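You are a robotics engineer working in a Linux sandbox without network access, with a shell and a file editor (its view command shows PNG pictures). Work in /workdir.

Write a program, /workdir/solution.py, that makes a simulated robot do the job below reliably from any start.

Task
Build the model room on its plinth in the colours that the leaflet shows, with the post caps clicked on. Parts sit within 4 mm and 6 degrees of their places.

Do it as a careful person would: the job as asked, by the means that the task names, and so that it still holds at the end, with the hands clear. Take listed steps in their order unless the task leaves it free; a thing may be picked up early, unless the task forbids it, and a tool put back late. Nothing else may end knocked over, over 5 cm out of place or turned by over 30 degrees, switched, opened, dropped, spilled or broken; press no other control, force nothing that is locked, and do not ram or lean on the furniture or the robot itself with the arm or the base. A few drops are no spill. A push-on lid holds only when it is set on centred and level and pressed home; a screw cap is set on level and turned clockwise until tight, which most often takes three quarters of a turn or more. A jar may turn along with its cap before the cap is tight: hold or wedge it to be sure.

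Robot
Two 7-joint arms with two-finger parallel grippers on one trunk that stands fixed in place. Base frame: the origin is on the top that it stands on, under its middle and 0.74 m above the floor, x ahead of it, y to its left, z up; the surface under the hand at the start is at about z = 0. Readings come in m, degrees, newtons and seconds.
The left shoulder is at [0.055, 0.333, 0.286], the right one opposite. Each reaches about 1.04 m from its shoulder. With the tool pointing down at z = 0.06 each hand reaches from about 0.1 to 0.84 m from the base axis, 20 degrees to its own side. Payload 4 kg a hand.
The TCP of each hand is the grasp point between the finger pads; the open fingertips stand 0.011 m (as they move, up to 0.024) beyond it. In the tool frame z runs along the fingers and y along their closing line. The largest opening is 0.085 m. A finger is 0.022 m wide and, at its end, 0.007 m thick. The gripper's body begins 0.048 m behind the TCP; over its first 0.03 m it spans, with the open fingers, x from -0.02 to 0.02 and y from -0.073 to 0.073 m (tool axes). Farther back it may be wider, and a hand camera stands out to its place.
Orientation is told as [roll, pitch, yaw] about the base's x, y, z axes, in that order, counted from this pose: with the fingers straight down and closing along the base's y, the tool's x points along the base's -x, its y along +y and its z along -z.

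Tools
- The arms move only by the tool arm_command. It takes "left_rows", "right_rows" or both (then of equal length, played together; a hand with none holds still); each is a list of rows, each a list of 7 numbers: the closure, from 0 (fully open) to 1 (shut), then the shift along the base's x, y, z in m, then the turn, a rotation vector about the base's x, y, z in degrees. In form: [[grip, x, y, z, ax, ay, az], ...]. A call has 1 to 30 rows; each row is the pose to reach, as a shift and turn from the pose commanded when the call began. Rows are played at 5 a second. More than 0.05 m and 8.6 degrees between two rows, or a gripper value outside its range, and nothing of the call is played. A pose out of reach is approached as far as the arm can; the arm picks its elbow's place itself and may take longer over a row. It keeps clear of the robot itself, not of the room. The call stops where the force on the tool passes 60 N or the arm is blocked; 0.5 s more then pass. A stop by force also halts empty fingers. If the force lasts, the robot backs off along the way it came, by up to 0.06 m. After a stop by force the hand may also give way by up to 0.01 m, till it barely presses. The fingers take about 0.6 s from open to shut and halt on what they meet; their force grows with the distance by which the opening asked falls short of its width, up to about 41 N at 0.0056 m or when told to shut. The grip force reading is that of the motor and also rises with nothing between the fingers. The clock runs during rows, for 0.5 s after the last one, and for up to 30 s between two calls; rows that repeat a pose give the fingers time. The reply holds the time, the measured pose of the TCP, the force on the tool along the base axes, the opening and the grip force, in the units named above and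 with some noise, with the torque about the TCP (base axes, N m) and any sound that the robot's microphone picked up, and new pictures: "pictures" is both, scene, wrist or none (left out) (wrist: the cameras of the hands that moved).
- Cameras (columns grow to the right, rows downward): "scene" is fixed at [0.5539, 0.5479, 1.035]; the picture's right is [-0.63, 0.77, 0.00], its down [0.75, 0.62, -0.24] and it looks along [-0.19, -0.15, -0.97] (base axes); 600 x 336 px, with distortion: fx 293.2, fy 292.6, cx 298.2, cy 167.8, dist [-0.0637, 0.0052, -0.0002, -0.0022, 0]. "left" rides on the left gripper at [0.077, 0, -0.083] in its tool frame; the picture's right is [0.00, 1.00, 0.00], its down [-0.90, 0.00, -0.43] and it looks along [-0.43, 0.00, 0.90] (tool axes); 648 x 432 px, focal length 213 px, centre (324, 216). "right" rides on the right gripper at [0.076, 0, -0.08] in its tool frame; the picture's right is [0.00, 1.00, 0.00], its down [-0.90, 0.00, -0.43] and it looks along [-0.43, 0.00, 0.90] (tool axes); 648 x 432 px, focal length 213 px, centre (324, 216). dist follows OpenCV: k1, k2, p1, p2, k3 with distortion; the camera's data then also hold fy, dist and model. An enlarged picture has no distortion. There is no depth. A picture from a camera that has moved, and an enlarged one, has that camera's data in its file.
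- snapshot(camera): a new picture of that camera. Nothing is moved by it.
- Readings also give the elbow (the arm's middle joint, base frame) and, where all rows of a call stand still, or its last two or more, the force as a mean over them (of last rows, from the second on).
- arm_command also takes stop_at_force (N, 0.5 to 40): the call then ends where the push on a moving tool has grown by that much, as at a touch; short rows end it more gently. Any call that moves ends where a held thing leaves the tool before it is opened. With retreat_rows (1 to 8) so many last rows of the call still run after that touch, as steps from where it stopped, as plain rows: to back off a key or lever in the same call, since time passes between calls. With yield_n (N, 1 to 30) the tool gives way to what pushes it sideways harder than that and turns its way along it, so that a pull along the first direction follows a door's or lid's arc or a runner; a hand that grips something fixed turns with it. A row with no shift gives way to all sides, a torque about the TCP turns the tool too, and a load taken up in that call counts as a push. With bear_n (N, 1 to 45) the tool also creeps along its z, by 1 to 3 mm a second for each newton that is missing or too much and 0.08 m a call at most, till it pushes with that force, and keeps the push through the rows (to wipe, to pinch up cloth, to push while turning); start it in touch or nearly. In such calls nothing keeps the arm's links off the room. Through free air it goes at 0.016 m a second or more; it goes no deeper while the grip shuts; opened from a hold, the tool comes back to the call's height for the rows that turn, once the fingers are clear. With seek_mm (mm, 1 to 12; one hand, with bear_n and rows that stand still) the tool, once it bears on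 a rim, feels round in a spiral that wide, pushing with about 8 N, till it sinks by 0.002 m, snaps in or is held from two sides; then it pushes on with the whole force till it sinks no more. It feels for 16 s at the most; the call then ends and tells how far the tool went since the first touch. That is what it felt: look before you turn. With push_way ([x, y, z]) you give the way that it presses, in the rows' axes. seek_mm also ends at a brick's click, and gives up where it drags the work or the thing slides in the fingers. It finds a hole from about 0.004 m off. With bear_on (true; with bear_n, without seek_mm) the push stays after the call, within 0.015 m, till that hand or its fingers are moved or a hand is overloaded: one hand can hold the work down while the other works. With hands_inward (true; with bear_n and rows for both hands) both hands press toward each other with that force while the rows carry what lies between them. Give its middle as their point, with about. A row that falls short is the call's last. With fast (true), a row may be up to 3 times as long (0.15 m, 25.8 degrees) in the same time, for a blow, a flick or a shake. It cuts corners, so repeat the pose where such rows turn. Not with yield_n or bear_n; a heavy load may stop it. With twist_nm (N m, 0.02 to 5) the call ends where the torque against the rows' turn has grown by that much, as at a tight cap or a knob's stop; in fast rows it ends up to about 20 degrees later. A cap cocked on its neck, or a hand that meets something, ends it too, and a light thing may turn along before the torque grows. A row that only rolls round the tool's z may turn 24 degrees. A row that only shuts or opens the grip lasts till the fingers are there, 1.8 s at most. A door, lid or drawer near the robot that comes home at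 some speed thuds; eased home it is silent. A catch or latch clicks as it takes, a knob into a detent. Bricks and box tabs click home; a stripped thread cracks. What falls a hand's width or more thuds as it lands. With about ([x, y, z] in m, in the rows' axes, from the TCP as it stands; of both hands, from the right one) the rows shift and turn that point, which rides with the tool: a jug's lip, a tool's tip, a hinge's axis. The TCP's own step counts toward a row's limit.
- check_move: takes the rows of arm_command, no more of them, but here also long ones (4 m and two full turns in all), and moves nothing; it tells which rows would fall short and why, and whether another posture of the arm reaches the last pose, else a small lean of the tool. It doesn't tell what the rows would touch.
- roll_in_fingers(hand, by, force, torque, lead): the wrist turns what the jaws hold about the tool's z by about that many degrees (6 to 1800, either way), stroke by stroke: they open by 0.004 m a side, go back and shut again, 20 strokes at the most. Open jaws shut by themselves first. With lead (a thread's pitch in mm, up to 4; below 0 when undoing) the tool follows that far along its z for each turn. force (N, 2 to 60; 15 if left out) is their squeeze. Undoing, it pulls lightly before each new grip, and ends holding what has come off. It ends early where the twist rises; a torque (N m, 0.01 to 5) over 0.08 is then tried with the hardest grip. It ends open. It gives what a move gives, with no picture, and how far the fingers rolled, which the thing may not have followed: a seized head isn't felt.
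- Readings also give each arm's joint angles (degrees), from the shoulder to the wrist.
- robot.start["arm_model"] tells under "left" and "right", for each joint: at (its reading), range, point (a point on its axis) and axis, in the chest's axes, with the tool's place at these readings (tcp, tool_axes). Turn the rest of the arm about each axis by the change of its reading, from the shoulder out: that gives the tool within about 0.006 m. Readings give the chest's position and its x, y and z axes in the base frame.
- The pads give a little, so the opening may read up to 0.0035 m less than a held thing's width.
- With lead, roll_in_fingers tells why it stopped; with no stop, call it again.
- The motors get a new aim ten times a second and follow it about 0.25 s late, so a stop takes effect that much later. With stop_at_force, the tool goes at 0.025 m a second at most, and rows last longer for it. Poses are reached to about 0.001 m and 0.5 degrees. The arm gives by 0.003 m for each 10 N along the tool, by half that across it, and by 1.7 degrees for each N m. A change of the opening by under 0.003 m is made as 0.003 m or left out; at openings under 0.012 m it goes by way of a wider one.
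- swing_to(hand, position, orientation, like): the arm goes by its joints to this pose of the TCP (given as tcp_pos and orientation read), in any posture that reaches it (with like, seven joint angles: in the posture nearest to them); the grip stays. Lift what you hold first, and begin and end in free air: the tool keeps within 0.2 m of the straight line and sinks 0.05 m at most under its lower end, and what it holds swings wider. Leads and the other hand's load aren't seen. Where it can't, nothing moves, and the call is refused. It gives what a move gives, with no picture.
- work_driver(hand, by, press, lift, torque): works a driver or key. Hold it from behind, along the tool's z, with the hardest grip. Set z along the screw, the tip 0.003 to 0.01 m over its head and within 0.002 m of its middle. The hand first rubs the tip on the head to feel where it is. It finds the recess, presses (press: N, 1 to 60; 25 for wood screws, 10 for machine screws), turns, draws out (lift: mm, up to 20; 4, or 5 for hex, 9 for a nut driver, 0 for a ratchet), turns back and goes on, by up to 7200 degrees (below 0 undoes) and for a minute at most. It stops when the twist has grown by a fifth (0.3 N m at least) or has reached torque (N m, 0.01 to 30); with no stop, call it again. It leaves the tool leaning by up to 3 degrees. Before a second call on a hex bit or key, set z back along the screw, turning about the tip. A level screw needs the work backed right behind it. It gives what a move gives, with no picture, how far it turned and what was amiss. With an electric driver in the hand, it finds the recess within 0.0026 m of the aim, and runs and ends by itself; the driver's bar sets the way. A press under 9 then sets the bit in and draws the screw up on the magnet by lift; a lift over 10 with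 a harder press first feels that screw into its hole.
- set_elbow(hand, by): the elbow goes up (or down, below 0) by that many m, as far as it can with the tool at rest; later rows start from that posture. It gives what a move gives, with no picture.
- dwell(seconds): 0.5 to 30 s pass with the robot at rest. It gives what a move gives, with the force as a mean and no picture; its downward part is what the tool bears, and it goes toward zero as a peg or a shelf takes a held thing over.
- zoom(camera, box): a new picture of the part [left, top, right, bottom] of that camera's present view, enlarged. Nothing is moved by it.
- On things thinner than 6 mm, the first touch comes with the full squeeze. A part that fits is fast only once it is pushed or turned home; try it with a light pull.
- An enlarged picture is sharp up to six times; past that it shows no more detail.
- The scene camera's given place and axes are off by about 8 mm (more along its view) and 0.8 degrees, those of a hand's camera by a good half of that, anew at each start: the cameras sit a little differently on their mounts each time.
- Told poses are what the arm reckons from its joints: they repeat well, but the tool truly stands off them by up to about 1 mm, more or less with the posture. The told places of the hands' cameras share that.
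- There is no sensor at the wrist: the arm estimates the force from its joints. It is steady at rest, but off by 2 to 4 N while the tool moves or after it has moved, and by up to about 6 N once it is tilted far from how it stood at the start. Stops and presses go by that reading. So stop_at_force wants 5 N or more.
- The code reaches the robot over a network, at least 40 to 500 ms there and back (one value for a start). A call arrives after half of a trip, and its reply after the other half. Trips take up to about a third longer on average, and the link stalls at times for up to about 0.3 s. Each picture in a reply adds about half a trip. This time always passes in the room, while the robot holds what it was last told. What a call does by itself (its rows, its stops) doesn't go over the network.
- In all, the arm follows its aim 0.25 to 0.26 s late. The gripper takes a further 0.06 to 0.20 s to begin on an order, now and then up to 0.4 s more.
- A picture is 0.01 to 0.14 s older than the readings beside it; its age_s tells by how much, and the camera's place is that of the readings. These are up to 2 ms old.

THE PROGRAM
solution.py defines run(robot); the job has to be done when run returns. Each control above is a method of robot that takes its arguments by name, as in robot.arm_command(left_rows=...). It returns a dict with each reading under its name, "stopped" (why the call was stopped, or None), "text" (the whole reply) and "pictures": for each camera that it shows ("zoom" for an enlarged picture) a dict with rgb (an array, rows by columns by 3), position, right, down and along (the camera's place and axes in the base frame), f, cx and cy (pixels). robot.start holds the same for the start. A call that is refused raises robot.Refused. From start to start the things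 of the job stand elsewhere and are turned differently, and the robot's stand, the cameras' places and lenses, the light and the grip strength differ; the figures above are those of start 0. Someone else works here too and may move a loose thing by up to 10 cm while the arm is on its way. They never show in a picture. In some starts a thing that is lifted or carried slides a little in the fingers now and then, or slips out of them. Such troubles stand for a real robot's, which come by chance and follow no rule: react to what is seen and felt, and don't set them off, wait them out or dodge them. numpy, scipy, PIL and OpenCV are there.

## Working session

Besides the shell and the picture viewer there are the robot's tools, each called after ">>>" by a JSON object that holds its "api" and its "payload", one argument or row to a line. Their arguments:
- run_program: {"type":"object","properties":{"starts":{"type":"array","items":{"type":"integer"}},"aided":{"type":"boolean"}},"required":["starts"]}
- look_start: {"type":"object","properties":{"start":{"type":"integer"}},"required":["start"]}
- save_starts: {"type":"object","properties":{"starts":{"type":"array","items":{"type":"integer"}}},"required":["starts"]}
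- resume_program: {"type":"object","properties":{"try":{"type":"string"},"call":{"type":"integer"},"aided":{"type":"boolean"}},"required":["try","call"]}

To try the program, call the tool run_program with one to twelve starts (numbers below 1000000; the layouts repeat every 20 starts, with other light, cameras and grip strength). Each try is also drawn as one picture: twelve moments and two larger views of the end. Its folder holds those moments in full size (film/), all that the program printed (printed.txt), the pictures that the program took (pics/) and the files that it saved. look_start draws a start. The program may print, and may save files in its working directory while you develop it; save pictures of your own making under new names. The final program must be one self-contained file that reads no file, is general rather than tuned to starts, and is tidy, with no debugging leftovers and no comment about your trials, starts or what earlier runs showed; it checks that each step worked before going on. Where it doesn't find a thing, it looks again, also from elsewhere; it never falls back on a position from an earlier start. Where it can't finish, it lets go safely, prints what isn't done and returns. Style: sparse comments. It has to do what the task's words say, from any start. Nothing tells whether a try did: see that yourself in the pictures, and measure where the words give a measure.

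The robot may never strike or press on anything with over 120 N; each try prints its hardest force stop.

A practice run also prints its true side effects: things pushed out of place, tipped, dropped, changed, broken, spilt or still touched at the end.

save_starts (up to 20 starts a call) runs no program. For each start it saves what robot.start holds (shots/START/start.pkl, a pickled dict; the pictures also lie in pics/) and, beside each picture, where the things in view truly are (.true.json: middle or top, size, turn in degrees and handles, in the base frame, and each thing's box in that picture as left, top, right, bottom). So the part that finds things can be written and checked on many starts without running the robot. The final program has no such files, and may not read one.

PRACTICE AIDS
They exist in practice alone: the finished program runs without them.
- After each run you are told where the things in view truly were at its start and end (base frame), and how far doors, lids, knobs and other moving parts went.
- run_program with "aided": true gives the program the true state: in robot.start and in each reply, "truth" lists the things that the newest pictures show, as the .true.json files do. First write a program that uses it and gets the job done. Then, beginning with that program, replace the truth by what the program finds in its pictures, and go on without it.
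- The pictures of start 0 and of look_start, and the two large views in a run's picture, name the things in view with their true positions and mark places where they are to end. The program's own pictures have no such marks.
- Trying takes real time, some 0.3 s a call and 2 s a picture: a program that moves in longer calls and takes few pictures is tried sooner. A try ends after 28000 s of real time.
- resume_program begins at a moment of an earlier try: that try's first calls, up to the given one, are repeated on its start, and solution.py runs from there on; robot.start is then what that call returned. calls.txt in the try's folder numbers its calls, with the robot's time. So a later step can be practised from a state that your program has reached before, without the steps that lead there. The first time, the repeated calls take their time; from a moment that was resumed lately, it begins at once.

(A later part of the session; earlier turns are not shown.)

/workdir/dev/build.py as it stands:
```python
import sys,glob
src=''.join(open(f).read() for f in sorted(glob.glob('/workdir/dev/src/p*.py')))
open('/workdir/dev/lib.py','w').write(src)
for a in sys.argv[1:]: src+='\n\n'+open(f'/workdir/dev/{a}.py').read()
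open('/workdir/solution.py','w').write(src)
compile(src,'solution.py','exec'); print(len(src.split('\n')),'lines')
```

>>> {"api": "run_program", "payload": {
  "starts": [353,354,355,356,357,358,359,360,362,371,374,410],
  "aided": true
}}

```text
start 353: the program ran to its end; ended at 2985 s after 1947 calls; force stops 0; side effects: none; picture: runs/052_start353/film.png
truly, at the start (base frame, m): model plinth middle [0.342, 0.341, 0.011], turned 88.0 degrees; grooved post middle [0.28, 0.536, 0.085], turned 90.0 degrees; grooved post middle [0.28, 0.59, 0.085], turned 90.0 degrees; grooved post middle [0.28, 0.644, 0.085], turned 90.0 degrees; green dado panel middle [0.39, 0.107, 0.029], turned 90.0 degrees; blue dado panel middle [0.434, 0.107, 0.029], turned 90.0 degrees; dado rail middle [0.395, 0.497, 0.007], turned 180.0 degrees; dado rail middle [0.479, 0.673, 0.006], turned 85.0 degrees; yellow window wall middle [0.258, 0.106, 0.042], turned 90.0 degrees; pink clock wall middle [0.346, 0.107, 0.042], turned 90.0 degrees; post cap middle [0.34, 0.534, 0.017], turned 90.0 degrees; post cap middle [0.473, 0.567, 0.009], turned 137.0 degrees; post cap middle [0.34, 0.646, 0.017], turned 90.0 degrees; folded teal t-shirt middle [0.12, 0.725, 0.031], turned 91.0 degrees; roller sleeve middle [0.125, 0.925, 0.051], turned 90.0 degrees; folded teal t-shirt middle [0.11, 0.721, 0.01], turned 89.0 degrees
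truly, at the end (base frame, m): model plinth middle [0.378, 0.339, 0.011], turned 89.0 degrees; grooved post middle [0.448, 0.266, 0.08], turned 179.0 degrees; grooved post middle [0.304, 0.269, 0.08], turned 89.0 degrees; grooved post middle [0.307, 0.413, 0.08], turned 179.0 degrees; green dado panel middle [0.306, 0.341, 0.043], turned 89.0 degrees; blue dado panel middle [0.376, 0.267, 0.043], turned 179.0 degrees; dado rail middle [0.376, 0.268, 0.071], turned 179.0 degrees; dado rail middle [0.306, 0.342, 0.071], turned -91.0 degrees; yellow window wall middle [0.306, 0.341, 0.112], turned -91.0 degrees; pink clock wall middle [0.377, 0.268, 0.112], turned 179.0 degrees; post cap middle [0.304, 0.269, 0.158], turned 6.0 degrees; post cap middle [0.473, 0.567, 0.009], turned 137.0 degrees; post cap middle [0.356, 0.781, 0.009], turned -62.0 degrees; dose collar middle [0.23, -0.255, 0.007], turned 90.0 degrees; grey window wall middle [0.302, 0.107, 0.042], turned 90.0 degrees; plunger knob middle [0.227, -0.18, 0.013], turned 90.0 degrees
post 1: the part slipped out of the fingers
blue dado panel: the part slipped out of the fingers
green dado panel: the part slipped out of the fingers
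left dado rail: the rail is not where it was
right dado rail: the part slipped out of the fingers
pink clock wall: the part slipped out of the fingers
post cap 1: the part slipped out of the fingers
post cap 1: the cap would not go in
post cap 1: the cap would not go in
post cap 1: the cap would not go in
post cap 1: the cap would not go in
post cap 1: the cap would not go in
post cap 1: the cap would not go in
post cap 1: the cap would not go in
post cap 1: the cap would not go in
post cap 1: the cap would not go in
post cap 1: the cap would not go in
post cap 1: the cap would not go in
post cap 1: the cap would not go in
post cap 1: the cap would not go in
post cap 1: the cap would not go in
post cap 1: the cap would not go in
Not done: post cap 1, post cap 2, post cap 3

start 354: the program ran to its end; ended at 1215 s after 634 calls; force stops 0; side effects: none; picture: runs/052_start354/film.png
truly, at the start (base frame, m): model plinth middle [0.397, 0.373, 0.011], turned 86.0 degrees; grooved post middle [0.28, 0.536, 0.085], turned 90.0 degrees; grooved post middle [0.28, 0.59, 0.085], turned 90.0 degrees; grooved post middle [0.28, 0.644, 0.085], turned 90.0 degrees; green dado panel middle [0.372, 0.101, 0.029], turned 82.0 degrees; blue dado panel middle [0.416, 0.095, 0.029], turned 82.0 degrees; dado rail middle [0.395, 0.59, 0.015], turned 90.0 degrees; dado rail middle [0.44, 0.59, 0.015], turned 90.0 degrees; yellow window wall middle [0.241, 0.119, 0.042], turned 82.0 degrees; pink clock wall middle [0.328, 0.107, 0.042], turned 82.0 degrees; post cap middle [0.353, 0.655, 0.017], turned -64.0 degrees; post cap middle [0.24, 0.526, 0.013], turned -97.0 degrees; post cap middle [0.359, 0.587, 0.017], turned 161.0 degrees; grey window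 wall middle [0.285, 0.113, 0.042], turned 82.0 degrees; wall panel rack middle [0.328, 0.107, 0.01], turned 82.0 degrees; post rack middle [0.355, 0.59, 0.014], turned 90.0 degrees
truly, at the end (base frame, m): model plinth middle [0.398, 0.373, 0.011], turned 86.0 degrees; grooved post middle [0.464, 0.296, 0.08], turned 87.0 degrees; grooved post middle [0.321, 0.307, 0.08], turned 86.0 degrees; grooved post middle [0.331, 0.45, 0.08], turned 176.0 degrees; green dado panel middle [0.326, 0.378, 0.043], turned 86.0 degrees; blue dado panel middle [0.393, 0.301, 0.043], turned -4.0 degrees; dado rail middle [0.392, 0.301, 0.071], turned -4.0 degrees; dado rail middle [0.326, 0.379, 0.071], turned -94.0 degrees; yellow window wall middle [0.325, 0.378, 0.112], turned -94.0 degrees; pink clock wall middle [0.393, 0.301, 0.112], turned 176.0 degrees; post cap middle [0.321, 0.307, 0.157], turned -82.0 degrees; post cap middle [0.464, 0.296, 0.157], turned -15.0 degrees; post cap middle [0.331, 0.45, 0.157], turned -83.0 degrees; dose collar middle [0.23, -0.255, 0.007], turned 90.0 degrees; grey window wall middle [0.285, 0.113, 0.042], turned 82.0 degrees; plunger knob middle [0.227, -0.18, 0.013], turned 90.0 degrees
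post 2: the part slipped out of the fingers
blue dado panel: the part slipped out of the fingers
blue dado panel: the dado had to be slid clear first
left dado rail: the part slipped out of the fingers
right dado rail: forced
right dado rail: the right hand did not get where it was sent
pink clock wall: the part slipped out of the fingers
post cap 3: the cap could not be lined up
post cap 3: the cap could not be lined up
The model room is built.

start 355: the program ran to its end; ended at 737 s after 355 calls; force stops 15, the hardest at 97 N; side effects: none; picture: runs/052_start355/film.png
truly, at the start (base frame, m): model plinth middle [0.263, 0.347, 0.011], turned 11.0 degrees; grooved post middle [0.28, 0.536, 0.085], turned 90.0 degrees; grooved post middle [0.28, 0.59, 0.085], turned 90.0 degrees; grooved post middle [0.28, 0.644, 0.085], turned 90.0 degrees; green dado panel middle [0.367, 0.103, 0.029], turned 72.0 degrees; blue dado panel middle [0.409, 0.089, 0.029], turned 72.0 degrees; dado rail middle [0.395, 0.59, 0.015], turned 90.0 degrees; dado rail middle [0.44, 0.59, 0.015], turned 90.0 degrees; yellow window wall middle [0.242, 0.143, 0.042], turned 72.0 degrees; pink clock wall middle [0.325, 0.116, 0.042], turned 72.0 degrees; post cap middle [0.34, 0.534, 0.017], turned 90.0 degrees; post cap middle [0.34, 0.59, 0.017], turned 90.0 degrees; post cap middle [0.271, 0.497, 0.009], turned 93.0 degrees; grey window wall middle [0.284, 0.13, 0.042], turned 72.0 degrees; wall panel rack middle [0.325, 0.116, 0.01], turned 72.0 degrees; post rack middle [0.355, 0.59, 0.014], turned 90.0 degrees
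truly, at the end (base frame, m): model plinth middle [0.388, 0.342, 0.011], turned 10.0 degrees; grooved post middle [0.305, 0.4, 0.08], turned 100.0 degrees; grooved post middle [0.447, 0.425, 0.08], turned 100.0 degrees; grooved post middle [0.348, 0.781, 0.076], turned 147.0 degrees; green dado panel middle [0.367, 0.103, 0.029], turned 72.0 degrees; blue dado panel middle [0.409, 0.089, 0.029], turned 72.0 degrees; dado rail middle [0.395, 0.59, 0.015], turned 90.0 degrees; dado rail middle [0.44, 0.59, 0.015], turned 90.0 degrees; yellow window wall middle [0.242, 0.143, 0.042], turned 72.0 degrees; pink clock wall middle [0.325, 0.116, 0.042], turned 72.0 degrees; post cap middle [0.34, 0.534, 0.017], turned 90.0 degrees; post cap middle [0.34, 0.59, 0.017], turned 90.0 degrees; post cap middle [0.271, 0.497, 0.009], turned 93.0 degrees; dose collar middle [0.23, -0.255, 0.007], turned 90.0 degrees; grey window wall middle [0.284, 0.13, 0.042], turned 72.0 degrees; plunger knob middle [0.227, -0.18, 0.013], turned 90.0 degrees
post 2: the part slipped out of the fingers
post 2: the left hand did not get where it was sent
post 2: the left hand did not get where it was sent
post 2: the left hand did not get where it was sent
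post 2: the left hand did not get where it was sent
post 2: the left hand did not get where it was sent
post 2: the left hand did not get where it was sent
post 2: the left hand did not get where it was sent
post 2: the left hand did not get where it was sent
post 2: the left hand did not get where it was sent
post 2: the left hand did not get where it was sent
post 2: the left hand did not get where it was sent
post 2: the left hand did not get where it was sent
post 2: the left hand did not get where it was sent
post 2: the left hand did not get where it was sent
post 2: the left hand did not get where it was sent
Not done: post 2, post 3, blue dado panel, green dado panel, left dado rail, right dado rail, pink clock wall, yellow window wall, post cap 1, post cap 2, post cap 3

start 356: the program ran to its end; ended at 4506 s after 1664 calls; force stops 0; side effects: model rail on the floor; picture: runs/052_start356/film.png
truly, at the start (base frame, m): model plinth middle [0.29, 0.358, 0.011], turned -177.0 degrees; grooved post middle [0.28, 0.536, 0.085], turned 90.0 degrees; grooved post middle [0.28, 0.59, 0.085], turned 90.0 degrees; grooved post middle [0.28, 0.644, 0.085], turned 90.0 degrees; green dado panel middle [0.396, 0.062, 0.029], turned 86.0 degrees; blue dado panel middle [0.44, 0.059, 0.029], turned 86.0 degrees; dado rail middle [0.395, 0.59, 0.015], turned 90.0 degrees; dado rail middle [0.48, 0.616, 0.006], turned 97.0 degrees; yellow window wall middle [0.265, 0.07, 0.042], turned 86.0 degrees; pink clock wall middle [0.353, 0.065, 0.042], turned 86.0 degrees; post cap middle [0.366, 0.479, 0.01], turned 9.0 degrees; post cap middle [0.338, 0.556, 0.017], turned 94.0 degrees; post cap middle [0.47, 0.506, 0.013], turned 4.0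 degrees; post rack middle [0.355, 0.59, 0.014], turned 90.0 degrees; grey window wall middle [0.309, 0.068, 0.042], turned 86.0 degrees; wall panel rack middle [0.353, 0.065, 0.01], turned 86.0 degrees
truly, at the end (base frame, m): model plinth middle [0.337, 0.338, 0.011], turned -178.0 degrees; grooved post middle [0.411, 0.268, 0.08], turned -88.0 degrees; grooved post middle [0.267, 0.264, 0.08], turned 2.0 degrees; grooved post middle [0.407, 0.412, 0.08], turned 92.0 degrees; green dado panel middle [0.338, 0.266, 0.043], turned -178.0 degrees; blue dado panel middle [0.409, 0.34, 0.043], turned -89.0 degrees; dado rail middle [0.745, 0.58, -0.733], turned -98.0 degrees; dado rail middle [0.409, 0.339, 0.071], turned 91.0 degrees; yellow window wall middle [0.265, 0.071, 0.042], turned 86.0 degrees; pink clock wall middle [0.353, 0.065, 0.042], turned 86.0 degrees; post cap middle [0.366, 0.479, 0.01], turned 9.0 degrees; post cap middle [0.338, 0.556, 0.017], turned 95.0 degrees; post cap middle [0.47, 0.506, 0.012], turned 4.0 degrees; dose collar middle [0.23, -0.255, 0.007], turned 90.0 degrees; plunger knob middle [0.227, -0.18, 0.013], turned 90.0 degrees; barrel cap middle [0.16, -0.22, 0.009], turned 90.0 degrees
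post 3: the part slipped out of the fingers
left dado rail: the part slipped out of the fingers
left dado rail: forced
left dado rail: the right hand did not get where it was sent
right dado rail: no white rail was found
right dado rail: no white rail was found
right dado rail: the left hand did not get where it was sent
right dado rail: the left hand did not get where it was sent
right dado rail: no white rail was found
right dado rail: the left hand did not get where it was sent
right dado rail: no white rail was found
right dado rail: the left hand did not get where it was sent
right dado rail: the left hand did not get where it was sent
right dado rail: the left hand did not get where it was sent
right dado rail: the left hand did not get where it was sent
right dado rail: the left hand did not get where it was sent
right dado rail: the left hand did not get where it was sent
right dado rail: no white rail was found
right dado rail: the left hand did not get where it was sent
right dado rail: no white rail was found
Not done: right dado rail, pink clock wall, yellow window wall, post cap 1, post cap 2, post cap 3

start 357: the program ran to its end; ended at 1147 s after 522 calls; force stops 0; side effects: none; picture: runs/052_start357/film.png
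truly, at the start (base frame, m): model plinth middle [0.341, 0.36, 0.011], turned -155.0 degrees; grooved post middle [0.28, 0.536, 0.085], turned 90.0 degrees; grooved post middle [0.28, 0.59, 0.085], turned 90.0 degrees; grooved post middle [0.28, 0.644, 0.085], turned 90.0 degrees; green dado panel middle [0.406, 0.075, 0.029], turned 93.0 degrees; blue dado panel middle [0.45, 0.077, 0.029], turned 93.0 degrees; dado rail middle [0.395, 0.59, 0.015], turned 90.0 degrees; dado rail middle [0.44, 0.59, 0.015], turned 90.0 degrees; yellow window wall middle [0.274, 0.068, 0.042], turned 93.0 degrees; pink clock wall middle [0.362, 0.072, 0.042], turned 93.0 degrees; post cap middle [0.324, 0.546, 0.017], turned 32.0 degrees; post cap middle [0.358, 0.601, 0.017], turned -135.0 degrees; post cap middle [0.34, 0.646, 0.017], turned 90.0 degrees; grey window wall middle [0.318, 0.07, 0.042], turned 93.0 degrees; wall panel rack middle [0.362, 0.072, 0.01], turned 93.0 degrees; post rack middle [0.355, 0.59, 0.014], turned 90.0 degrees
truly, at the end (base frame, m): model plinth middle [0.341, 0.36, 0.011], turned -155.0 degrees; grooved post middle [0.307, 0.264, 0.08], turned 25.0 degrees; grooved post middle [0.376, 0.456, 0.08], turned -155.0 degrees; grooved post middle [0.437, 0.326, 0.08], turned 115.0 degrees; green dado panel middle [0.372, 0.295, 0.043], turned -155.0 degrees; blue dado panel middle [0.407, 0.391, 0.043], turned -65.0 degrees; dado rail middle [0.372, 0.294, 0.071], turned 25.0 degrees; dado rail middle [0.407, 0.39, 0.071], turned 115.0 degrees; yellow window wall middle [0.372, 0.295, 0.112], turned -155.0 degrees; pink clock wall middle [0.407, 0.39, 0.112], turned 115.0 degrees; post cap middle [0.376, 0.456, 0.157], turned -32.0 degrees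; post cap middle [0.307, 0.264, 0.157], turned 85.0 degrees; post cap middle [0.437, 0.326, 0.157], turned 145.0 degrees; dose collar middle [0.23, -0.255, 0.007], turned 90.0 degrees; plunger knob middle [0.227, -0.18, 0.013], turned 90.0 degrees; grey window wall middle [0.319, 0.07, 0.042], turned 93.0 degrees
post 1: the part slipped out of the fingers
post 2: the part slipped out of the fingers
blue dado panel: the part slipped out of the fingers
post cap 2: the cap is not where it was
The model room is built.

start 358: the program ran to its end; ended at 1330 s after 618 calls; force stops 0; side effects: none; picture: runs/052_start358/film.png
truly, at the start (base frame, m): model plinth middle [0.231, 0.378, 0.011], turned 96.0 degrees; grooved post middle [0.28, 0.536, 0.085], turned 90.0 degrees; grooved post middle [0.28, 0.59, 0.085], turned 90.0 degrees; grooved post middle [0.28, 0.644, 0.085], turned 90.0 degrees; green dado panel middle [0.38, 0.076, 0.029], turned 64.0 degrees; blue dado panel middle [0.419, 0.057, 0.029], turned 64.0 degrees; dado rail middle [0.439, 0.496, 0.007], turned 3.0 degrees; dado rail middle [0.426, 0.675, 0.014], turned -148.0 degrees; yellow window wall middle [0.261, 0.134, 0.042], turned 64.0 degrees; pink clock wall middle [0.34, 0.095, 0.042], turned 64.0 degrees; post cap middle [0.236, 0.517, 0.009], turned -178.0 degrees; post cap middle [0.473, 0.536, 0.012], turned -2.0 degrees; post cap middle [0.34, 0.515, 0.017], turned -138.0 degrees; grey window wall middle [0.301, 0.115, 0.042], turned 64.0 degrees; post rack middle [0.355, 0.59, 0.014], turned 90.0 degrees; wall panel rack middle [0.34, 0.095, 0.01], turned 64.0 degrees
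truly, at the end (base frame, m): model plinth middle [0.388, 0.354, 0.011], turned 95.0 degrees; grooved post middle [0.322, 0.277, 0.08], turned -86.0 degrees; grooved post middle [0.31, 0.42, 0.08], turned -85.0 degrees; grooved post middle [0.465, 0.288, 0.08], turned 95.0 degrees; green dado panel middle [0.316, 0.348, 0.043], turned -85.0 degrees; blue dado panel middle [0.394, 0.283, 0.043], turned -175.0 degrees; dado rail middle [0.393, 0.282, 0.071], turned 5.0 degrees; dado rail middle [0.316, 0.349, 0.071], turned 95.0 degrees; yellow window wall middle [0.316, 0.349, 0.112], turned 95.0 degrees; pink clock wall middle [0.394, 0.282, 0.112], turned -175.0 degrees; post cap middle [0.465, 0.288, 0.157], turned -8.0 degrees; post cap middle [0.322, 0.277, 0.157], turned 91.0 degrees; post cap middle [0.31, 0.42, 0.157], turned -59.0 degrees; dose collar middle [0.23, -0.255, 0.007], turned 90.0 degrees; grey window wall middle [0.301, 0.115, 0.042], turned 64.0 degrees; plunger knob middle [0.227, -0.18, 0.013], turned 90.0 degrees
post 1: the part slipped out of the fingers
post 3: the part slipped out of the fingers
post cap 1: the part slipped out of the fingers
The model room is built.

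start 359: the program ran to its end; ended at 1383 s after 589 calls; force stops 0; side effects: none; picture: runs/052_start359/film.png
truly, at the start (base frame, m): model plinth middle [0.317, 0.354, 0.011], turned -83.0 degrees; grooved post middle [0.287, 0.544, 0.085], turned 85.0 degrees; grooved post middle [0.292, 0.598, 0.085], turned 85.0 degrees; grooved post middle [0.297, 0.651, 0.085], turned 85.0 degrees; green dado panel middle [0.382, 0.115, 0.029], turned 93.0 degrees; blue dado panel middle [0.426, 0.117, 0.029], turned 93.0 degrees; dado rail middle [0.407, 0.587, 0.015], turned 85.0 degrees; dado rail middle [0.467, 0.673, 0.014], turned 77.0 degrees; yellow window wall middle [0.25, 0.108, 0.042], turned 93.0 degrees; pink clock wall middle [0.338, 0.113, 0.042], turned 93.0 degrees; post cap middle [0.371, 0.582, 0.017], turned 98.0 degrees; post cap middle [0.24, 0.546, 0.009], turned 117.0 degrees; post cap middle [0.362, 0.52, 0.017], turned 54.0 degrees; grey window wall middle [0.294, 0.11, 0.042], turned 93.0 degrees; post rack middle [0.367, 0.591, 0.014], turned 85.0 degrees; wall panel rack middle [0.338, 0.113, 0.01], turned 93.0 degrees
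truly, at the end (base frame, m): model plinth middle [0.336, 0.362, 0.011], turned -82.0 degrees; grooved post middle [0.397, 0.443, 0.08], turned 8.0 degrees; grooved post middle [0.255, 0.424, 0.08], turned 98.0 degrees; grooved post middle [0.417, 0.3, 0.08], turned 98.0 degrees; green dado panel middle [0.407, 0.372, 0.043], turned -82.0 degrees; blue dado panel middle [0.326, 0.433, 0.043], turned 7.0 degrees; dado rail middle [0.407, 0.371, 0.071], turned 98.0 degrees; dado rail middle [0.326, 0.433, 0.071], turned 8.0 degrees; yellow window wall middle [0.407, 0.372, 0.112], turned -82.0 degrees; pink clock wall middle [0.326, 0.433, 0.112], turned -172.0 degrees; post cap middle [0.417, 0.3, 0.157], turned -28.0 degrees; post cap middle [0.255, 0.424, 0.157], turned 110.0 degrees; post cap middle [0.397, 0.443, 0.157], turned 89.0 degrees; dose collar middle [0.23, -0.255, 0.007], turned 90.0 degrees; grey window wall middle [0.295, 0.111, 0.042], turned 93.0 degrees; plunger knob middle [0.227, -0.18, 0.013], turned 90.0 degrees
post 2: the part slipped out of the fingers
left dado rail: the part slipped out of the fingers
right dado rail: the fingers met something beside the rail
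right dado rail: forced
right dado rail: the right hand did not get where it was sent
pink clock wall: the part slipped out of the fingers
The model room is built.

start 360: the program ran to its end; ended at 2044 s after 707 calls; force stops 0; side effects: none; picture: runs/052_start360/film.png
truly, at the start (base frame, m): model plinth middle [0.314, 0.338, 0.011], turned -12.0 degrees; grooved post middle [0.33, 0.536, 0.085], turned 90.0 degrees; grooved post middle [0.33, 0.59, 0.085], turned 90.0 degrees; grooved post middle [0.33, 0.644, 0.085], turned 90.0 degrees; green dado panel middle [0.442, 0.068, 0.029], turned 75.0 degrees; blue dado panel middle [0.484, 0.057, 0.029], turned 75.0 degrees; dado rail middle [0.445, 0.59, 0.015], turned 90.0 degrees; dado rail middle [0.49, 0.59, 0.015], turned 90.0 degrees; yellow window wall middle [0.314, 0.101, 0.042], turned 75.0 degrees; pink clock wall middle [0.399, 0.079, 0.042], turned 75.0 degrees; post cap middle [0.375, 0.536, 0.017], turned -103.0 degrees; post cap middle [0.29, 0.503, 0.009], turned -59.0 degrees; post cap middle [0.39, 0.646, 0.017], turned 90.0 degrees; grey window wall middle [0.357, 0.09, 0.042], turned 75.0 degrees; wall panel rack middle [0.399, 0.079, 0.01], turned 75.0 degrees; pump barrel middle [0.24, -0.1, 0.048], turned 90.0 degrees
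truly, at the end (base frame, m): model plinth middle [0.372, 0.343, 0.011], turned -12.0 degrees; grooved post middle [0.287, 0.288, 0.08], turned 78.0 degrees; grooved post middle [0.458, 0.399, 0.08], turned -12.0 degrees; grooved post middle [0.317, 0.429, 0.08], turned -12.0 degrees; green dado panel middle [0.388, 0.414, 0.043], turned 168.0 degrees; blue dado panel middle [0.302, 0.358, 0.043], turned -102.0 degrees; dado rail middle [0.302, 0.359, 0.071], turned -102.0 degrees; dado rail middle [0.388, 0.414, 0.071], turned -12.0 degrees; yellow window wall middle [0.385, 0.353, 0.025], turned 160.0 degrees; pink clock wall middle [0.302, 0.358, 0.112], turned -102.0 degrees; post cap middle [0.366, 0.541, 0.017], turned -106.0 degrees; post cap middle [0.29, 0.503, 0.009], turned -59.0 degrees; post cap middle [0.389, 0.646, 0.017], turned 90.0 degrees; dose collar middle [0.28, -0.255, 0.007], turned 90.0 degrees; plunger knob middle [0.277, -0.18, 0.013], turned 90.0 degrees; stirring paddle middle [0.135, -0.245, 0.061], turned 90.0 degrees
post 1: the part slipped out of the fingers
post 3: the part slipped out of the fingers
green dado panel: the part slipped out of the fingers
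left dado rail: the part slipped out of the fingers
yellow window wall: the part slipped out of the fingers
yellow window wall: the wall had to be slid clear first
yellow window wall: the wall had to be slid clear first
yellow window wall: the wall had to be slid clear first
yellow window wall: the wall had to be slid clear first
yellow window wall: the wall had to be slid clear first
yellow window wall: the wall had to be slid clear first
yellow window wall: the wall had to be slid clear first
yellow window wall: the wall had to be slid clear first
yellow window wall: the wall had to be slid clear first
yellow window wall: the wall had to be slid clear first
yellow window wall: the wall had to be slid clear first
yellow window wall: the wall had to be slid clear first
yellow window wall: the wall had to be slid clear first
yellow window wall: the wall had to be slid clear first
yellow window wall: the wall had to be slid clear first
Not done: yellow window wall, post cap 1, post cap 2, post cap 3

start 362: the program ran to its end; ended at 1912 s after 795 calls; force stops 2, the hardest at 67 N; side effects: none; picture: runs/052_start362/film.png
truly, at the start (base frame, m): model plinth middle [0.367, 0.347, 0.011], turned 12.0 degrees; grooved post middle [0.28, 0.536, 0.085], turned 90.0 degrees; grooved post middle [0.28, 0.59, 0.085], turned 90.0 degrees; grooved post middle [0.28, 0.644, 0.085], turned 90.0 degrees; green dado panel middle [0.414, 0.063, 0.029], turned 84.0 degrees; blue dado panel middle [0.457, 0.058, 0.029], turned 84.0 degrees; dado rail middle [0.395, 0.59, 0.015], turned 90.0 degrees; dado rail middle [0.485, 0.57, 0.006], turned 81.0 degrees; yellow window wall middle [0.282, 0.077, 0.042], turned 84.0 degrees; pink clock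 wall middle [0.37, 0.068, 0.042], turned 84.0 degrees; post cap middle [0.357, 0.519, 0.017], turned -91.0 degrees; post cap middle [0.34, 0.59, 0.017], turned 90.0 degrees; post cap middle [0.458, 0.684, 0.009], turned 87.0 degrees; grey window wall middle [0.326, 0.072, 0.042], turned 84.0 degrees; post rack middle [0.355, 0.59, 0.014], turned 90.0 degrees; wall panel rack middle [0.37, 0.068, 0.01], turned 84.0 degrees
truly, at the end (base frame, m): model plinth middle [0.384, 0.341, 0.011], turned 12.0 degrees; grooved post middle [0.328, 0.256, 0.08], turned -79.0 degrees; grooved post middle [0.439, 0.427, 0.08], turned -78.0 degrees; grooved post middle [0.299, 0.397, 0.08], turned 12.0 degrees; green dado panel middle [0.369, 0.411, 0.043], turned -168.0 degrees; blue dado panel middle [0.313, 0.327, 0.043], turned 102.0 degrees; dado rail middle [0.369, 0.412, 0.071], turned 12.0 degrees; dado rail middle [0.313, 0.326, 0.071], turned -78.0 degrees; yellow window wall middle [0.436, 0.13, 0.023], turned -87.0 degrees; pink clock wall middle [0.314, 0.326, 0.112], turned 102.0 degrees; post cap middle [0.357, 0.519, 0.017], turned -91.0 degrees; post cap middle [0.34, 0.59, 0.017], turned 90.0 degrees; post cap middle [0.458, 0.684, 0.009], turned 87.0 degrees; dose collar middle [0.23, -0.255, 0.007], turned 90.0 degrees; plunger knob middle [0.227, -0.18, 0.013], turned 90.0 degrees; grey window wall middle [0.404, 0.07, 0.042], turned 93.0 degrees
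post 1: the part slipped out of the fingers
green dado panel: the part slipped out of the fingers
left dado rail: forced
left dado rail: the right hand did not get where it was sent
right dado rail: the part slipped out of the fingers
yellow window wall: the part slipped out of the fingers
yellow window wall: the left hand did not get where it was sent
yellow window wall: the left hand did not get where it was sent
yellow window wall: the fingers did not close on the wall
yellow window wall: the fingers did not close on the wall
yellow window wall: the fingers did not close on the wall
yellow window wall: the wall had to be slid clear first
yellow window wall: the wall is not where it was
yellow window wall: the fingers did not close on the wall
yellow window wall: the fingers did not close on the wall
yellow window wall: the fingers met something beside the wall
yellow window wall: the fingers met something beside the wall
yellow window wall: the wall had to be slid clear first
yellow window wall: the fingers did not close on the wall
yellow window wall: the fingers did not close on the wall
yellow window wall: the fingers met something beside the wall
Not done: yellow window wall, post cap 1, post cap 2, post cap 3

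start 371: the program ran to its end; ended at 995 s after 493 calls; force stops 0; side effects: none; picture: runs/052_start371/film.png
truly, at the start (base frame, m): model plinth middle [0.396, 0.329, 0.011], turned -79.0 degrees; grooved post middle [0.28, 0.536, 0.085], turned 90.0 degrees; grooved post middle [0.28, 0.59, 0.085], turned 90.0 degrees; grooved post middle [0.28, 0.644, 0.085], turned 90.0 degrees; green dado panel middle [0.377, 0.072, 0.029], turned 86.0 degrees; blue dado panel middle [0.421, 0.069, 0.029], turned 86.0 degrees; dado rail middle [0.395, 0.59, 0.015], turned 90.0 degrees; dado rail middle [0.478, 0.523, 0.006], turned -94.0 degrees; yellow window wall middle [0.245, 0.081, 0.042], turned 86.0 degrees; pink clock wall middle [0.333, 0.075, 0.042], turned 86.0 degrees; post cap middle [0.237, 0.554, 0.011], turned 82.0 degrees; post cap middle [0.316, 0.593, 0.017], turned 90.0 degrees; post cap middle [0.35, 0.549, 0.017], turned 145.0 degrees; grey window wall middle [0.289, 0.078, 0.042], turned 86.0 degrees; wall panel rack middle [0.333, 0.075, 0.01], turned 86.0 degrees; post rack middle [0.355, 0.59, 0.014], turned 90.0 degrees
truly, at the end (base frame, m): model plinth middle [0.396, 0.329, 0.011], turned -79.0 degrees; grooved post middle [0.454, 0.413, 0.08], turned 101.0 degrees; grooved post middle [0.312, 0.386, 0.08], turned 101.0 degrees; grooved post middle [0.48, 0.272, 0.08], turned -79.0 degrees; green dado panel middle [0.467, 0.342, 0.043], turned -79.0 degrees; blue dado panel middle [0.382, 0.4, 0.043], turned 11.0 degrees; dado rail middle [0.467, 0.342, 0.071], turned -79.0 degrees; dado rail middle [0.383, 0.4, 0.071], turned -170.0 degrees; yellow window wall middle [0.467, 0.342, 0.112], turned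 -79.0 degrees; pink clock wall middle [0.383, 0.4, 0.112], turned -169.0 degrees; post cap middle [0.312, 0.386, 0.157], turned -87.0 degrees; post cap middle [0.48, 0.272, 0.157], turned 11.0 degrees; dose collar middle [0.23, -0.255, 0.007], turned 90.0 degrees; plunger knob middle [0.227, -0.18, 0.013], turned 90.0 degrees; grey window wall middle [0.289, 0.078, 0.042], turned 86.0 degrees; barrel cap middle [0.16, -0.22, 0.009], turned 90.0 degrees
post 3: the part slipped out of the fingers
The model room is built.

start 374: the program ran to its end; ended at 1051 s after 375 calls; force stops 0; side effects: none; picture: runs/052_start374/film.png
truly, at the start (base frame, m): model plinth middle [0.397, 0.373, 0.011], turned 86.0 degrees; grooved post middle [0.28, 0.536, 0.085], turned 90.0 degrees; grooved post middle [0.28, 0.59, 0.085], turned 90.0 degrees; grooved post middle [0.28, 0.644, 0.085], turned 90.0 degrees; green dado panel middle [0.372, 0.101, 0.029], turned 82.0 degrees; blue dado panel middle [0.416, 0.095, 0.029], turned 82.0 degrees; dado rail middle [0.395, 0.59, 0.015], turned 90.0 degrees; dado rail middle [0.44, 0.59, 0.015], turned 90.0 degrees; yellow window wall middle [0.241, 0.119, 0.042], turned 82.0 degrees; pink clock wall middle [0.328, 0.107, 0.042], turned 82.0 degrees; post cap middle [0.353, 0.655, 0.017], turned -64.0 degrees; post cap middle [0.24, 0.526, 0.013], turned -97.0 degrees; post cap middle [0.359, 0.587, 0.017], turned 161.0 degrees; grey window wall middle [0.285, 0.113, 0.042], turned 82.0 degrees; wall panel rack middle [0.328, 0.107, 0.01], turned 82.0 degrees; post rack middle [0.355, 0.59, 0.014], turned 90.0 degrees
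truly, at the end (base frame, m): model plinth middle [0.397, 0.373, 0.011], turned 86.0 degrees; grooved post middle [0.171, 0.394, 0.011], turned 169.0 degrees; grooved post middle [0.32, 0.307, 0.08], turned 86.0 degrees; grooved post middle [0.33, 0.45, 0.08], turned -3.0 degrees; green dado panel middle [0.372, 0.101, 0.029], turned 82.0 degrees; blue dado panel middle [0.416, 0.095, 0.029], turned 82.0 degrees; dado rail middle [0.395, 0.59, 0.015], turned 90.0 degrees; dado rail middle [0.44, 0.59, 0.015], turned 90.0 degrees; yellow window wall middle [0.241, 0.119, 0.042], turned 82.0 degrees; pink clock wall middle [0.328, 0.107, 0.042], turned 82.0 degrees; post cap middle [0.353, 0.655, 0.017], turned -64.0 degrees; post cap middle [0.24, 0.525, 0.013], turned -98.0 degrees; post cap middle [0.359, 0.587, 0.017], turned 161.0 degrees; dose collar middle [0.23, -0.255, 0.007], turned 90.0 degrees; grey window wall middle [0.285, 0.113, 0.042], turned 82.0 degrees; plunger knob middle [0.227, -0.18, 0.013], turned 90.0 degrees
post 1: the part slipped out of the fingers
post 2: the part slipped out of the fingers
post 3: the post had to be slid clear first
post 3: the post had to be slid clear first
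post 3: the post had to be slid clear first
post 3: the post had to be slid clear first
post 3: the post had to be slid clear first
post 3: the post had to be slid clear first
post 3: the post had to be slid clear first
post 3: the hand has no room to take the post
post 3: the post had to be slid clear first
post 3: the post had to be slid clear first
post 3: the hand has no room to take the post
post 3: the post had to be slid clear first
post 3: the hand has no room to take the post
post 3: the post had to be slid clear first
post 3: the post had to be slid clear first
post 3: the post had to be slid clear first
Not done: post 3, blue dado panel, green dado panel, left dado rail, right dado rail, pink clock wall, yellow window wall, post cap 1, post cap 2, post cap 3

start 410: the program ran to its end; ended at 4469 s after 2018 calls; force stops 0; side effects: none; picture: runs/052_start410/film.png
truly, at the start (base frame, m): model plinth middle [0.394, -0.337, 0.011], turned -18.0 degrees; grooved post middle [0.38, -0.164, 0.085], turned 90.0 degrees; grooved post middle [0.38, -0.11, 0.085], turned 90.0 degrees; grooved post middle [0.38, -0.056, 0.085], turned 90.0 degrees; green dado panel middle [0.514, -0.578, 0.029], turned 101.0 degrees; blue dado panel middle [0.558, -0.57, 0.029], turned 101.0 degrees; dado rail middle [0.495, -0.11, 0.015], turned 90.0 degrees; dado rail middle [0.54, -0.11, 0.015], turned 90.0 degrees; yellow window wall middle [0.385, -0.602, 0.042], turned 101.0 degrees; pink clock wall middle [0.471, -0.586, 0.042], turned 101.0 degrees; post cap middle [0.422, -0.169, 0.017], turned 162.0 degrees; post cap middle [0.455, -0.113, 0.017], turned -31.0 degrees; post cap middle [0.425, -0.054, 0.017], turned -50.0 degrees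; grey window wall middle [0.428, -0.594, 0.042], turned 101.0 degrees; post rack middle [0.455, -0.11, 0.014], turned 90.0 degrees; wall panel rack middle [0.471, -0.586, 0.01], turned 101.0 degrees
truly, at the end (base frame, m): model plinth middle [0.394, -0.337, 0.011], turned -18.0 degrees; grooved post middle [0.303, -0.384, 0.08], turned 72.0 degrees; grooved post middle [0.347, -0.247, 0.08], turned 72.0 degrees; grooved post middle [0.485, -0.29, 0.08], turned 162.0 degrees; green dado panel middle [0.416, -0.269, 0.043], turned 162.0 degrees; blue dado panel middle [0.325, -0.315, 0.043], turned -108.0 degrees; dado rail middle [0.326, -0.315, 0.071], turned 72.0 degrees; dado rail middle [0.416, -0.268, 0.071], turned -18.0 degrees; yellow window wall middle [0.416, -0.268, 0.112], turned 162.0 degrees; pink clock wall middle [0.325, -0.315, 0.112], turned -108.0 degrees; post cap middle [0.485, -0.29, 0.157], turned 144.0 degrees; post cap middle [0.347, -0.247, 0.157], turned -64.0 degrees; post cap middle [0.304, -0.384, 0.158], turned 22.0 degrees; roller cage middle [0.315, 0.27, 0.024], turned 90.0 degrees; roller sleeve middle [0.225, 0.225, 0.051], turned 90.0 degrees; grey window wall middle [0.428, -0.594, 0.042], turned 101.0 degrees
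post 1: the part slipped out of the fingers
post 2: the part slipped out of the fingers
post 3: the part slipped out of the fingers
left dado rail: the part slipped out of the fingers
post cap 3: the part slipped out of the fingers
post cap 3: no gold cap was found
post cap 3: no gold cap was found
post cap 3: no gold cap was found
post cap 3: no gold cap was found
post cap 3: no gold cap was found
post cap 3: no gold cap was found
post cap 3: no gold cap was found
post cap 3: no gold cap was found
post cap 3: no gold cap was found
post cap 3: no gold cap was found
post cap 3: no gold cap was found
post cap 3: no gold cap was found
post cap 3: no gold cap was found
post cap 3: no gold cap was found
post cap 3: no gold cap was found
Not done: post cap 3
```

```bash
cd /workdir && python3 dev/build.py
grep -n "STRESS" runs/052_start355/log.txt; grep -n "STRESS" -A26 runs/052_start355/log.txt | cut -c1-200 | head -60
```

```text
2257 lines
28:[78]  STRESS drop at (445,425,166)
28:[78]  STRESS drop at (445,425,166)
29-[78]  !! do Dropped('the part slipped out of the fingers')
30-[81] do =========== post 2 t=222 cpu=83
31-[87]  inspect -> 
32-[93]  inspect -> 
33-       cap/gol q1.13 s0.88 n168 (339.5,589.5,17.0)y-0.1t0.0 true(340,590,17)y90t0
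34-       post/whi q1.03 s0.83 n280 (279.8,643.3,90.8)y0.4t0.0 true(280,644,90)y90t0
35-[93]  pick post/whi q1.03 s0.83 n280 (279.8,643.3,90.8)y0.4t0.0 true(280,644,90)y90t0 grip(0,0,44) pitch0 cost0.0 open38
36-[99]  pick -> w0.022
37-[101]   > arm l  (453.2,425.2,256.3) F (1.0,-0.2,-0.9) w 0.0229 the force on the tool passed its limit at 73 N (the readings are from  
38-[101]  !! do Trouble('the left hand did not get where it was sent')
39-[103] do =========== post 2 t=289 cpu=107
40-[103]  untwist left [-18.1  13.8  -5.5  94.4   1.5  70.8  92.3]
41-[106]  untwist -> [-19.3  -0.6  -5.4  98.9   0.   80.5  93.9]
42-[107]   > arm l  (452.1,426.1,259.1) F (0.5,-1.3,4.0) w 0.0229 the force on the tool passed its limit at 74 N (the readings are from  
43-[107]  !! do Trouble('the left hand did not get where it was sent')
44-[109] do =========== post 2 t=297 cpu=107
45-[109]  untwist left [-14.   13.5   0.1  94.4  -0.1  71.   94.1]
46-[112]  untwist -> [-14.4  -0.8  -0.3  99.2  -0.1  80.5  94.2]
47-[113]   > arm l  (454.0,425.7,259.2) F (0.8,-1.0,3.0) w 0.0229 the force on the tool passed its limit at 93 N (the readings are from  
48-[113]  !! do Trouble('the left hand did not get where it was sent')
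49-[115] put_aside left
50-[115]  untwist left [-14.1  13.6  -0.6  94.4   0.2  70.7  93.6]
51-[118]  untwist -> [-14.8  -0.9  -0.8  99.2   0.1  80.4  94. ]
52-[139] put_aside -> (387.4,781.1,0.0)
53-[139] do =========== post 2 t=336 cpu=107
54-[145]  inspect -> 
```

View /workdir/runs/052_start355/film.png

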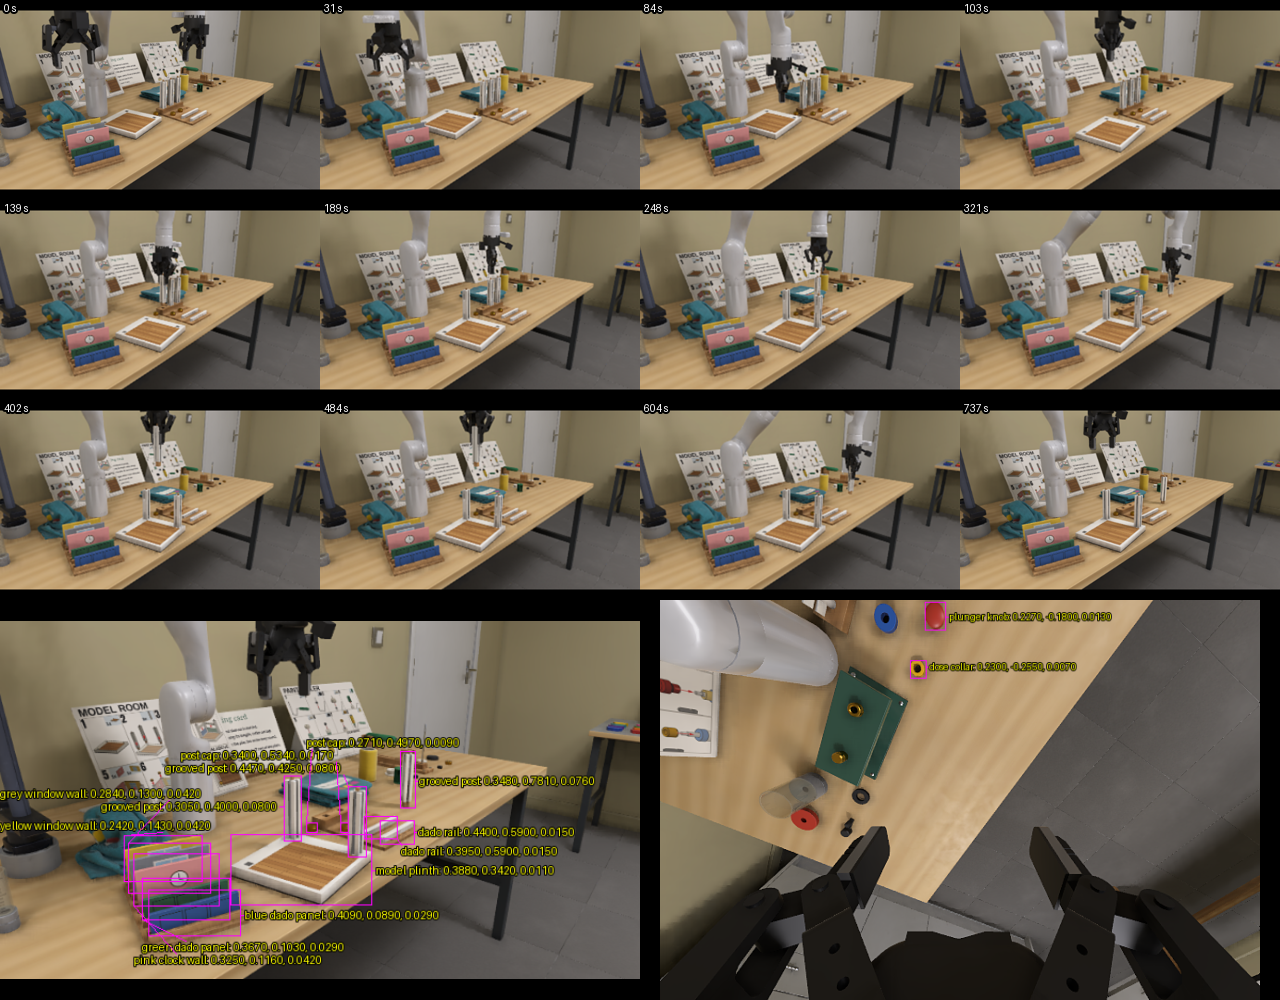

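```bash
cd /workdir && for s in 354 356 359; do echo == $s; grep -n "STRESS askew" -A14 runs/052_start$s/log.txt | cut -c1-230; done; grep -h "find_in_place" runs/0[345]*/log.txt | grep "seat(.*8[45]\.[0-9])" | sed 's/.*off(\([^)]*\)).*/\1/' | awk -F, '{print $3}' | sort -n | awk '{a[NR]=$1} END{print NR, a[1],a[2],a[3],a[int(NR/2)],a[NR-3],a[NR-2],a[NR-1],a[NR]}'
```

```text
== 354
135:[344]  STRESS askew in take_back
136-[344]  !! do Askew('forced')
137-[347] put_aside right
138-[349]  !! put_aside Trouble('the right hand did not get where it was sent')
139-[351] do =========== right dado rail t=765 cpu=164
140-[351]  take_back 
141-[352]   pick (379.5,153.0,279.6) true(379,153,279)y90t0 grip(0,0,19) pitch0 cost0.1 open28
142-[358]   pick -> w0.012
143-[359]  take_back -> w0.012 0.0319
144-[366]  measure_hold -> rail/whi q0.88 s0.88 n103 (370.3,376.2,182.5)y-93.9t0.6 true(370,376,183)y-94t0 hold(0.3,-0.0,19.7)(-0.3,-0.9,-0.1)
145-[366]  measure_pegs -> (-72.0,71.9) (71.9,72.1)
146-[377]  slide_in -> True tcp(325.5,378.2,90.5) seat(325.3,377.8,91.1) (0,) true(325,378,71)y-94t0
147-[385]  find_in_place -> off(-0.3,-0.0,-0.3)t0.4 seat(325.2,378.4,71.1) true(326,379,71)y-94t0
148-[385]  measure_pegs -> (-71.8,72.1) (72.0,72.1) (-71.9,-72.2)
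149-[385] do =========== pink clock wall t=822 cpu=165
== 356
93:[269]  STRESS askew in take_back
94-[269]  !! do Askew('forced')
95-[272] put_aside right
96-[275]  !! put_aside Trouble('the right hand did not get where it was sent')
97-[277] do =========== left dado rail t=670 cpu=128
98-[277]  take_back 
99-[278]   pick (380.9,153.0,280.2) true(381,152,279)y90t0 grip(0,0,19) pitch0 cost0.1 open28
100-[283]   pick -> w0.012
101-[284]  take_back -> w0.012 0.0321
102-[290]  measure_hold -> rail/whi q1.10 s0.87 n101 (364.5,339.9,183.1)y-89.1t0.7 true(364,339,183)y91t0 hold(0.4,0.7,19.2)(-0.2,0.7,0.2)
103-[290]  measure_pegs -> (-72.1,72.4) (-72.3,-72.3)
104-[293]  slide_in -> False tcp(408.7,340.2,171.1) seat(407.9,339.9,90.0) (0,) true(409,339,152)y91t3
105-[297]  measure_hold -> rail/whi q1.11 s0.87 n101 (364.1,338.9,183.0)y-88.6t1.8 true(364,338,183)y91t2 hold(0.0,0.7,19.0)(-0.2,-1.0,0.2)
106-[297]  measure_pegs -> (-72.1,72.4) (-72.3,-72.3)
107-[308]  slide_in -> True tcp(408.8,339.4,90.5) seat(407.9,339.5,89.8) (0,) true(409,339,71)y91t0
== 359
119:[321]  STRESS askew in take_back
120-[321]  !! do Askew('forced')
121-[324] put_aside right
122-[328]  !! put_aside Trouble('the right hand did not get where it was sent')
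123-[330] do =========== right dado rail t=858 cpu=184
124-[330]  take_back 
125-[331]   pick (379.7,153.3,279.9) true(379,156,281)y-90t0 grip(0,0,19) pitch0 cost0.1 open28
126-[337]   pick -> w0.0122
127-[338]  take_back -> w0.0122 0.032
128-[345]  measure_hold -> rail/whi q1.07 s0.87 n103 (361.3,364.3,183.3)y-82.0t0.9 true(362,364,183)y98t1 hold(-0.9,-0.5,18.9)(0.0,0.8,-0.3)
129-[345]  measure_pegs -> (-72.5,71.9) (72.4,72.5)
130-[356]  slide_in -> True tcp(406.5,372.1,89.9) seat(406.5,372.0,89.8) (0,) true(407,371,71)y97t0
131-[364]  find_in_place -> off(-0.4,0.4,-0.5)t1.3 seat(406.1,370.8,71.0) true(407,371,71)y97t0
132-[364]  measure_pegs -> (-72.3,72.3) (72.5,72.5) (-72.5,-72.5)
133-[364] do =========== pink clock wall t=926 cpu=185
306 -1.2 -0.9 -0.8 0.3 1.0 1.3 1.3 84.9)
```

```bash
cd /workdir && grep -n "^\[27[0-7]\]\|^27[0-7] " runs/052_start356/moves.txt | cut -c1-260; sed -n 108,140p runs/052_start356/log.txt | cut -c1-220; sed -n 55,93p runs/052_start356/log.txt | cut -c1-200 | grep -n "STRESS\|do ==\|pick\|hand_over"
```

```text
190:[270] arm l  (379.5,153.0,382.4) F (2.3,0.5,1.1) w 0.0372   J(63,8,40,86,-5,88,-113)
191:[271] arm l  (379.4,153.1,382.4) F (2.5,0.5,1.1) w 0.0372   J(63,8,40,86,-5,88,-113)
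192:[272] arm l  (359.9,330.1,330.3) F (1.2,1.6,4.6) w 0.0372   J(50,-3,48,104,2,78,-121)
193:[273] arm r  (326.6,-62.0,320.6) F (-0.6,1.7,1.3) w 0.012   J(37,-12,19,141,-78,34,5)
194:[274] arm r  (296.7,-151.9,319.9) F (1.0,0.7,1.2) w 0.012   J(24,-32,-5,141,-18,27,22)
195:[275] arm r  (296.7,-151.4,297.0) F (-0.4,1.0,1.1) w 0.012   J(26,-29,-5,145,-20,20,22)
196:[276] arm l  (360.0,330.4,330.2) F (1.4,1.7,4.4) w 0.0461   J(50,-3,48,105,2,78,-121)
197:[277] arm l  (360.2,330.5,360.8) F (2.5,2.3,0.0) w 0.0461   J(55,-5,51,100,4,83,-123)
[316]  find_in_place -> off(-0.4,-0.5,-0.4)t2.5 seat(408.5,339.6,70.8) true(409,339,71)y91t0
[316]  measure_pegs -> (-72.3,72.1) (72.3,72.3) (-72.4,-72.2)
[316] do =========== right dado rail t=730 cpu=130
[323]  inspect -> 
[329]  inspect -> 
       cap/gol q1.10 s0.86 n168 (338.4,555.1,17.0)y-0.1t0.0 true(338,556,17)y95t0
[335]  inspect -> 
[342]  inspect -> 
[362]  sweep -> cap/go1.11(338,555) cap/go1.09(470,505) wall/ye0.93(265,71) wall/pi0.92(352,65) cap/go0.91(368,478) rail/wh0.61(-33,114) rail/wh0.58(36,-150) cap/go0.49(84,-131) rail/wh0.43(17,111) rail/wh0.43(161,723) r
[369]  inspect -> 
[376]  inspect -> 
[383]  inspect -> 
[395]  sweep -> cap/go1.09(339,555) cap/go1.08(470,505) wall/pi0.99(352,65) cap/go0.90(367,479) wall/ye0.63(266,72) rail/wh0.50(162,724) rail/wh0.41(186,-104) rail/wh0.39(180,661) rail/wh0.38(-21,-147) rail/wh0.37(25,-72
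[402]  inspect -> 
[408]  inspect -> 
[415]  inspect -> 
[422]  inspect -> 
[444]  sweep -> cap/go1.09(470,505) cap/go1.07(339,555) wall/ye1.01(264,71) wall/pi0.97(352,65) cap/go0.93(367,478) cap/go0.53(86,-129) rail/wh0.44(160,724) rail/wh0.41(131,732)
[451]  inspect -> 
[465]  sweep -> cap/go1.11(470,505) cap/go1.10(338,555) wall/ye0.99(264,71) cap/go0.98(367,479) wall/pi0.94(352,66) rail/wh0.57(56,-130) rail/wh0.50(163,722) rail/wh0.48(-25,-132) rail/wh0.45(-95,-168) rail/wh0.44(-51,-1
[465]  !! do Trouble('no white rail was found')
[468] do =========== right dado rail t=1153 cpu=253
[475]  inspect -> 
[483]  inspect -> 
[489]  inspect -> 
[495]  inspect -> 
[515]  sweep -> cap/go1.10(470,505) cap/go1.10(339,555) wall/ye1.00(264,71) wall/pi0.96(352,64) cap/go0.95(367,479) rail/wh0.46(160,726) rail/wh0.46(128,724) rail/wh0.43(-5,795) rail/wh0.39(-79,446) cap/go0.35(81,-120) r
[522]  inspect -> 
[530]  inspect -> 
[538]  inspect -> 
[544]  inspect -> 
[557]  sweep -> cap/go1.13(470,505) cap/go1.07(339,555) wall/pi1.02(352,65) cap/go0.95(367,479) wall/ye0.94(264,71) cap/go0.55(86,-130) rail/wh0.53(161,725) cap/go0.47(183,802) rail/wh0.47(-15,786) cap/go0.47(284,738) ra
[563]  inspect -> 
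6:[185] do =========== green dado panel t=474 cpu=106
10:[191]  pick dado/gre q1.01 s0.83 n323 (396.4,62.2,28.3)y-93.9t0.0 true(397,62,29)y86t0 grip(0,0,35) pitch0 cost3.9 open14
11:[196]  pick -> w0.006
18:[223] do =========== left dado rail t=545 cpu=112
23:[229]  pick rail/whi q1.07 s0.87 n377 (395.3,589.5,15.3)y89.9t0.0 true(395,590,15)y90t0 grip(0,0,21) pitch0 cost0.7 open28
24:[234]  pick -> w0.012
26:[237]  STRESS drop at (392,559,214)
28:[240] do =========== left dado rail t=578 cpu=117
34:[252]  pick rail/whi q0.95 s0.83 n328 (483.9,615.7,7.3)y-86.1t90.0 true(484,616,6)y94t90 grip(0,-23,0) pitch90 cost1.5 open22
35:[259]  pick -> w0.014
36:[260]  hand_over 
38:[269]  hand_over -> w0.028 0.012
39:[269]  STRESS askew in take_back
```

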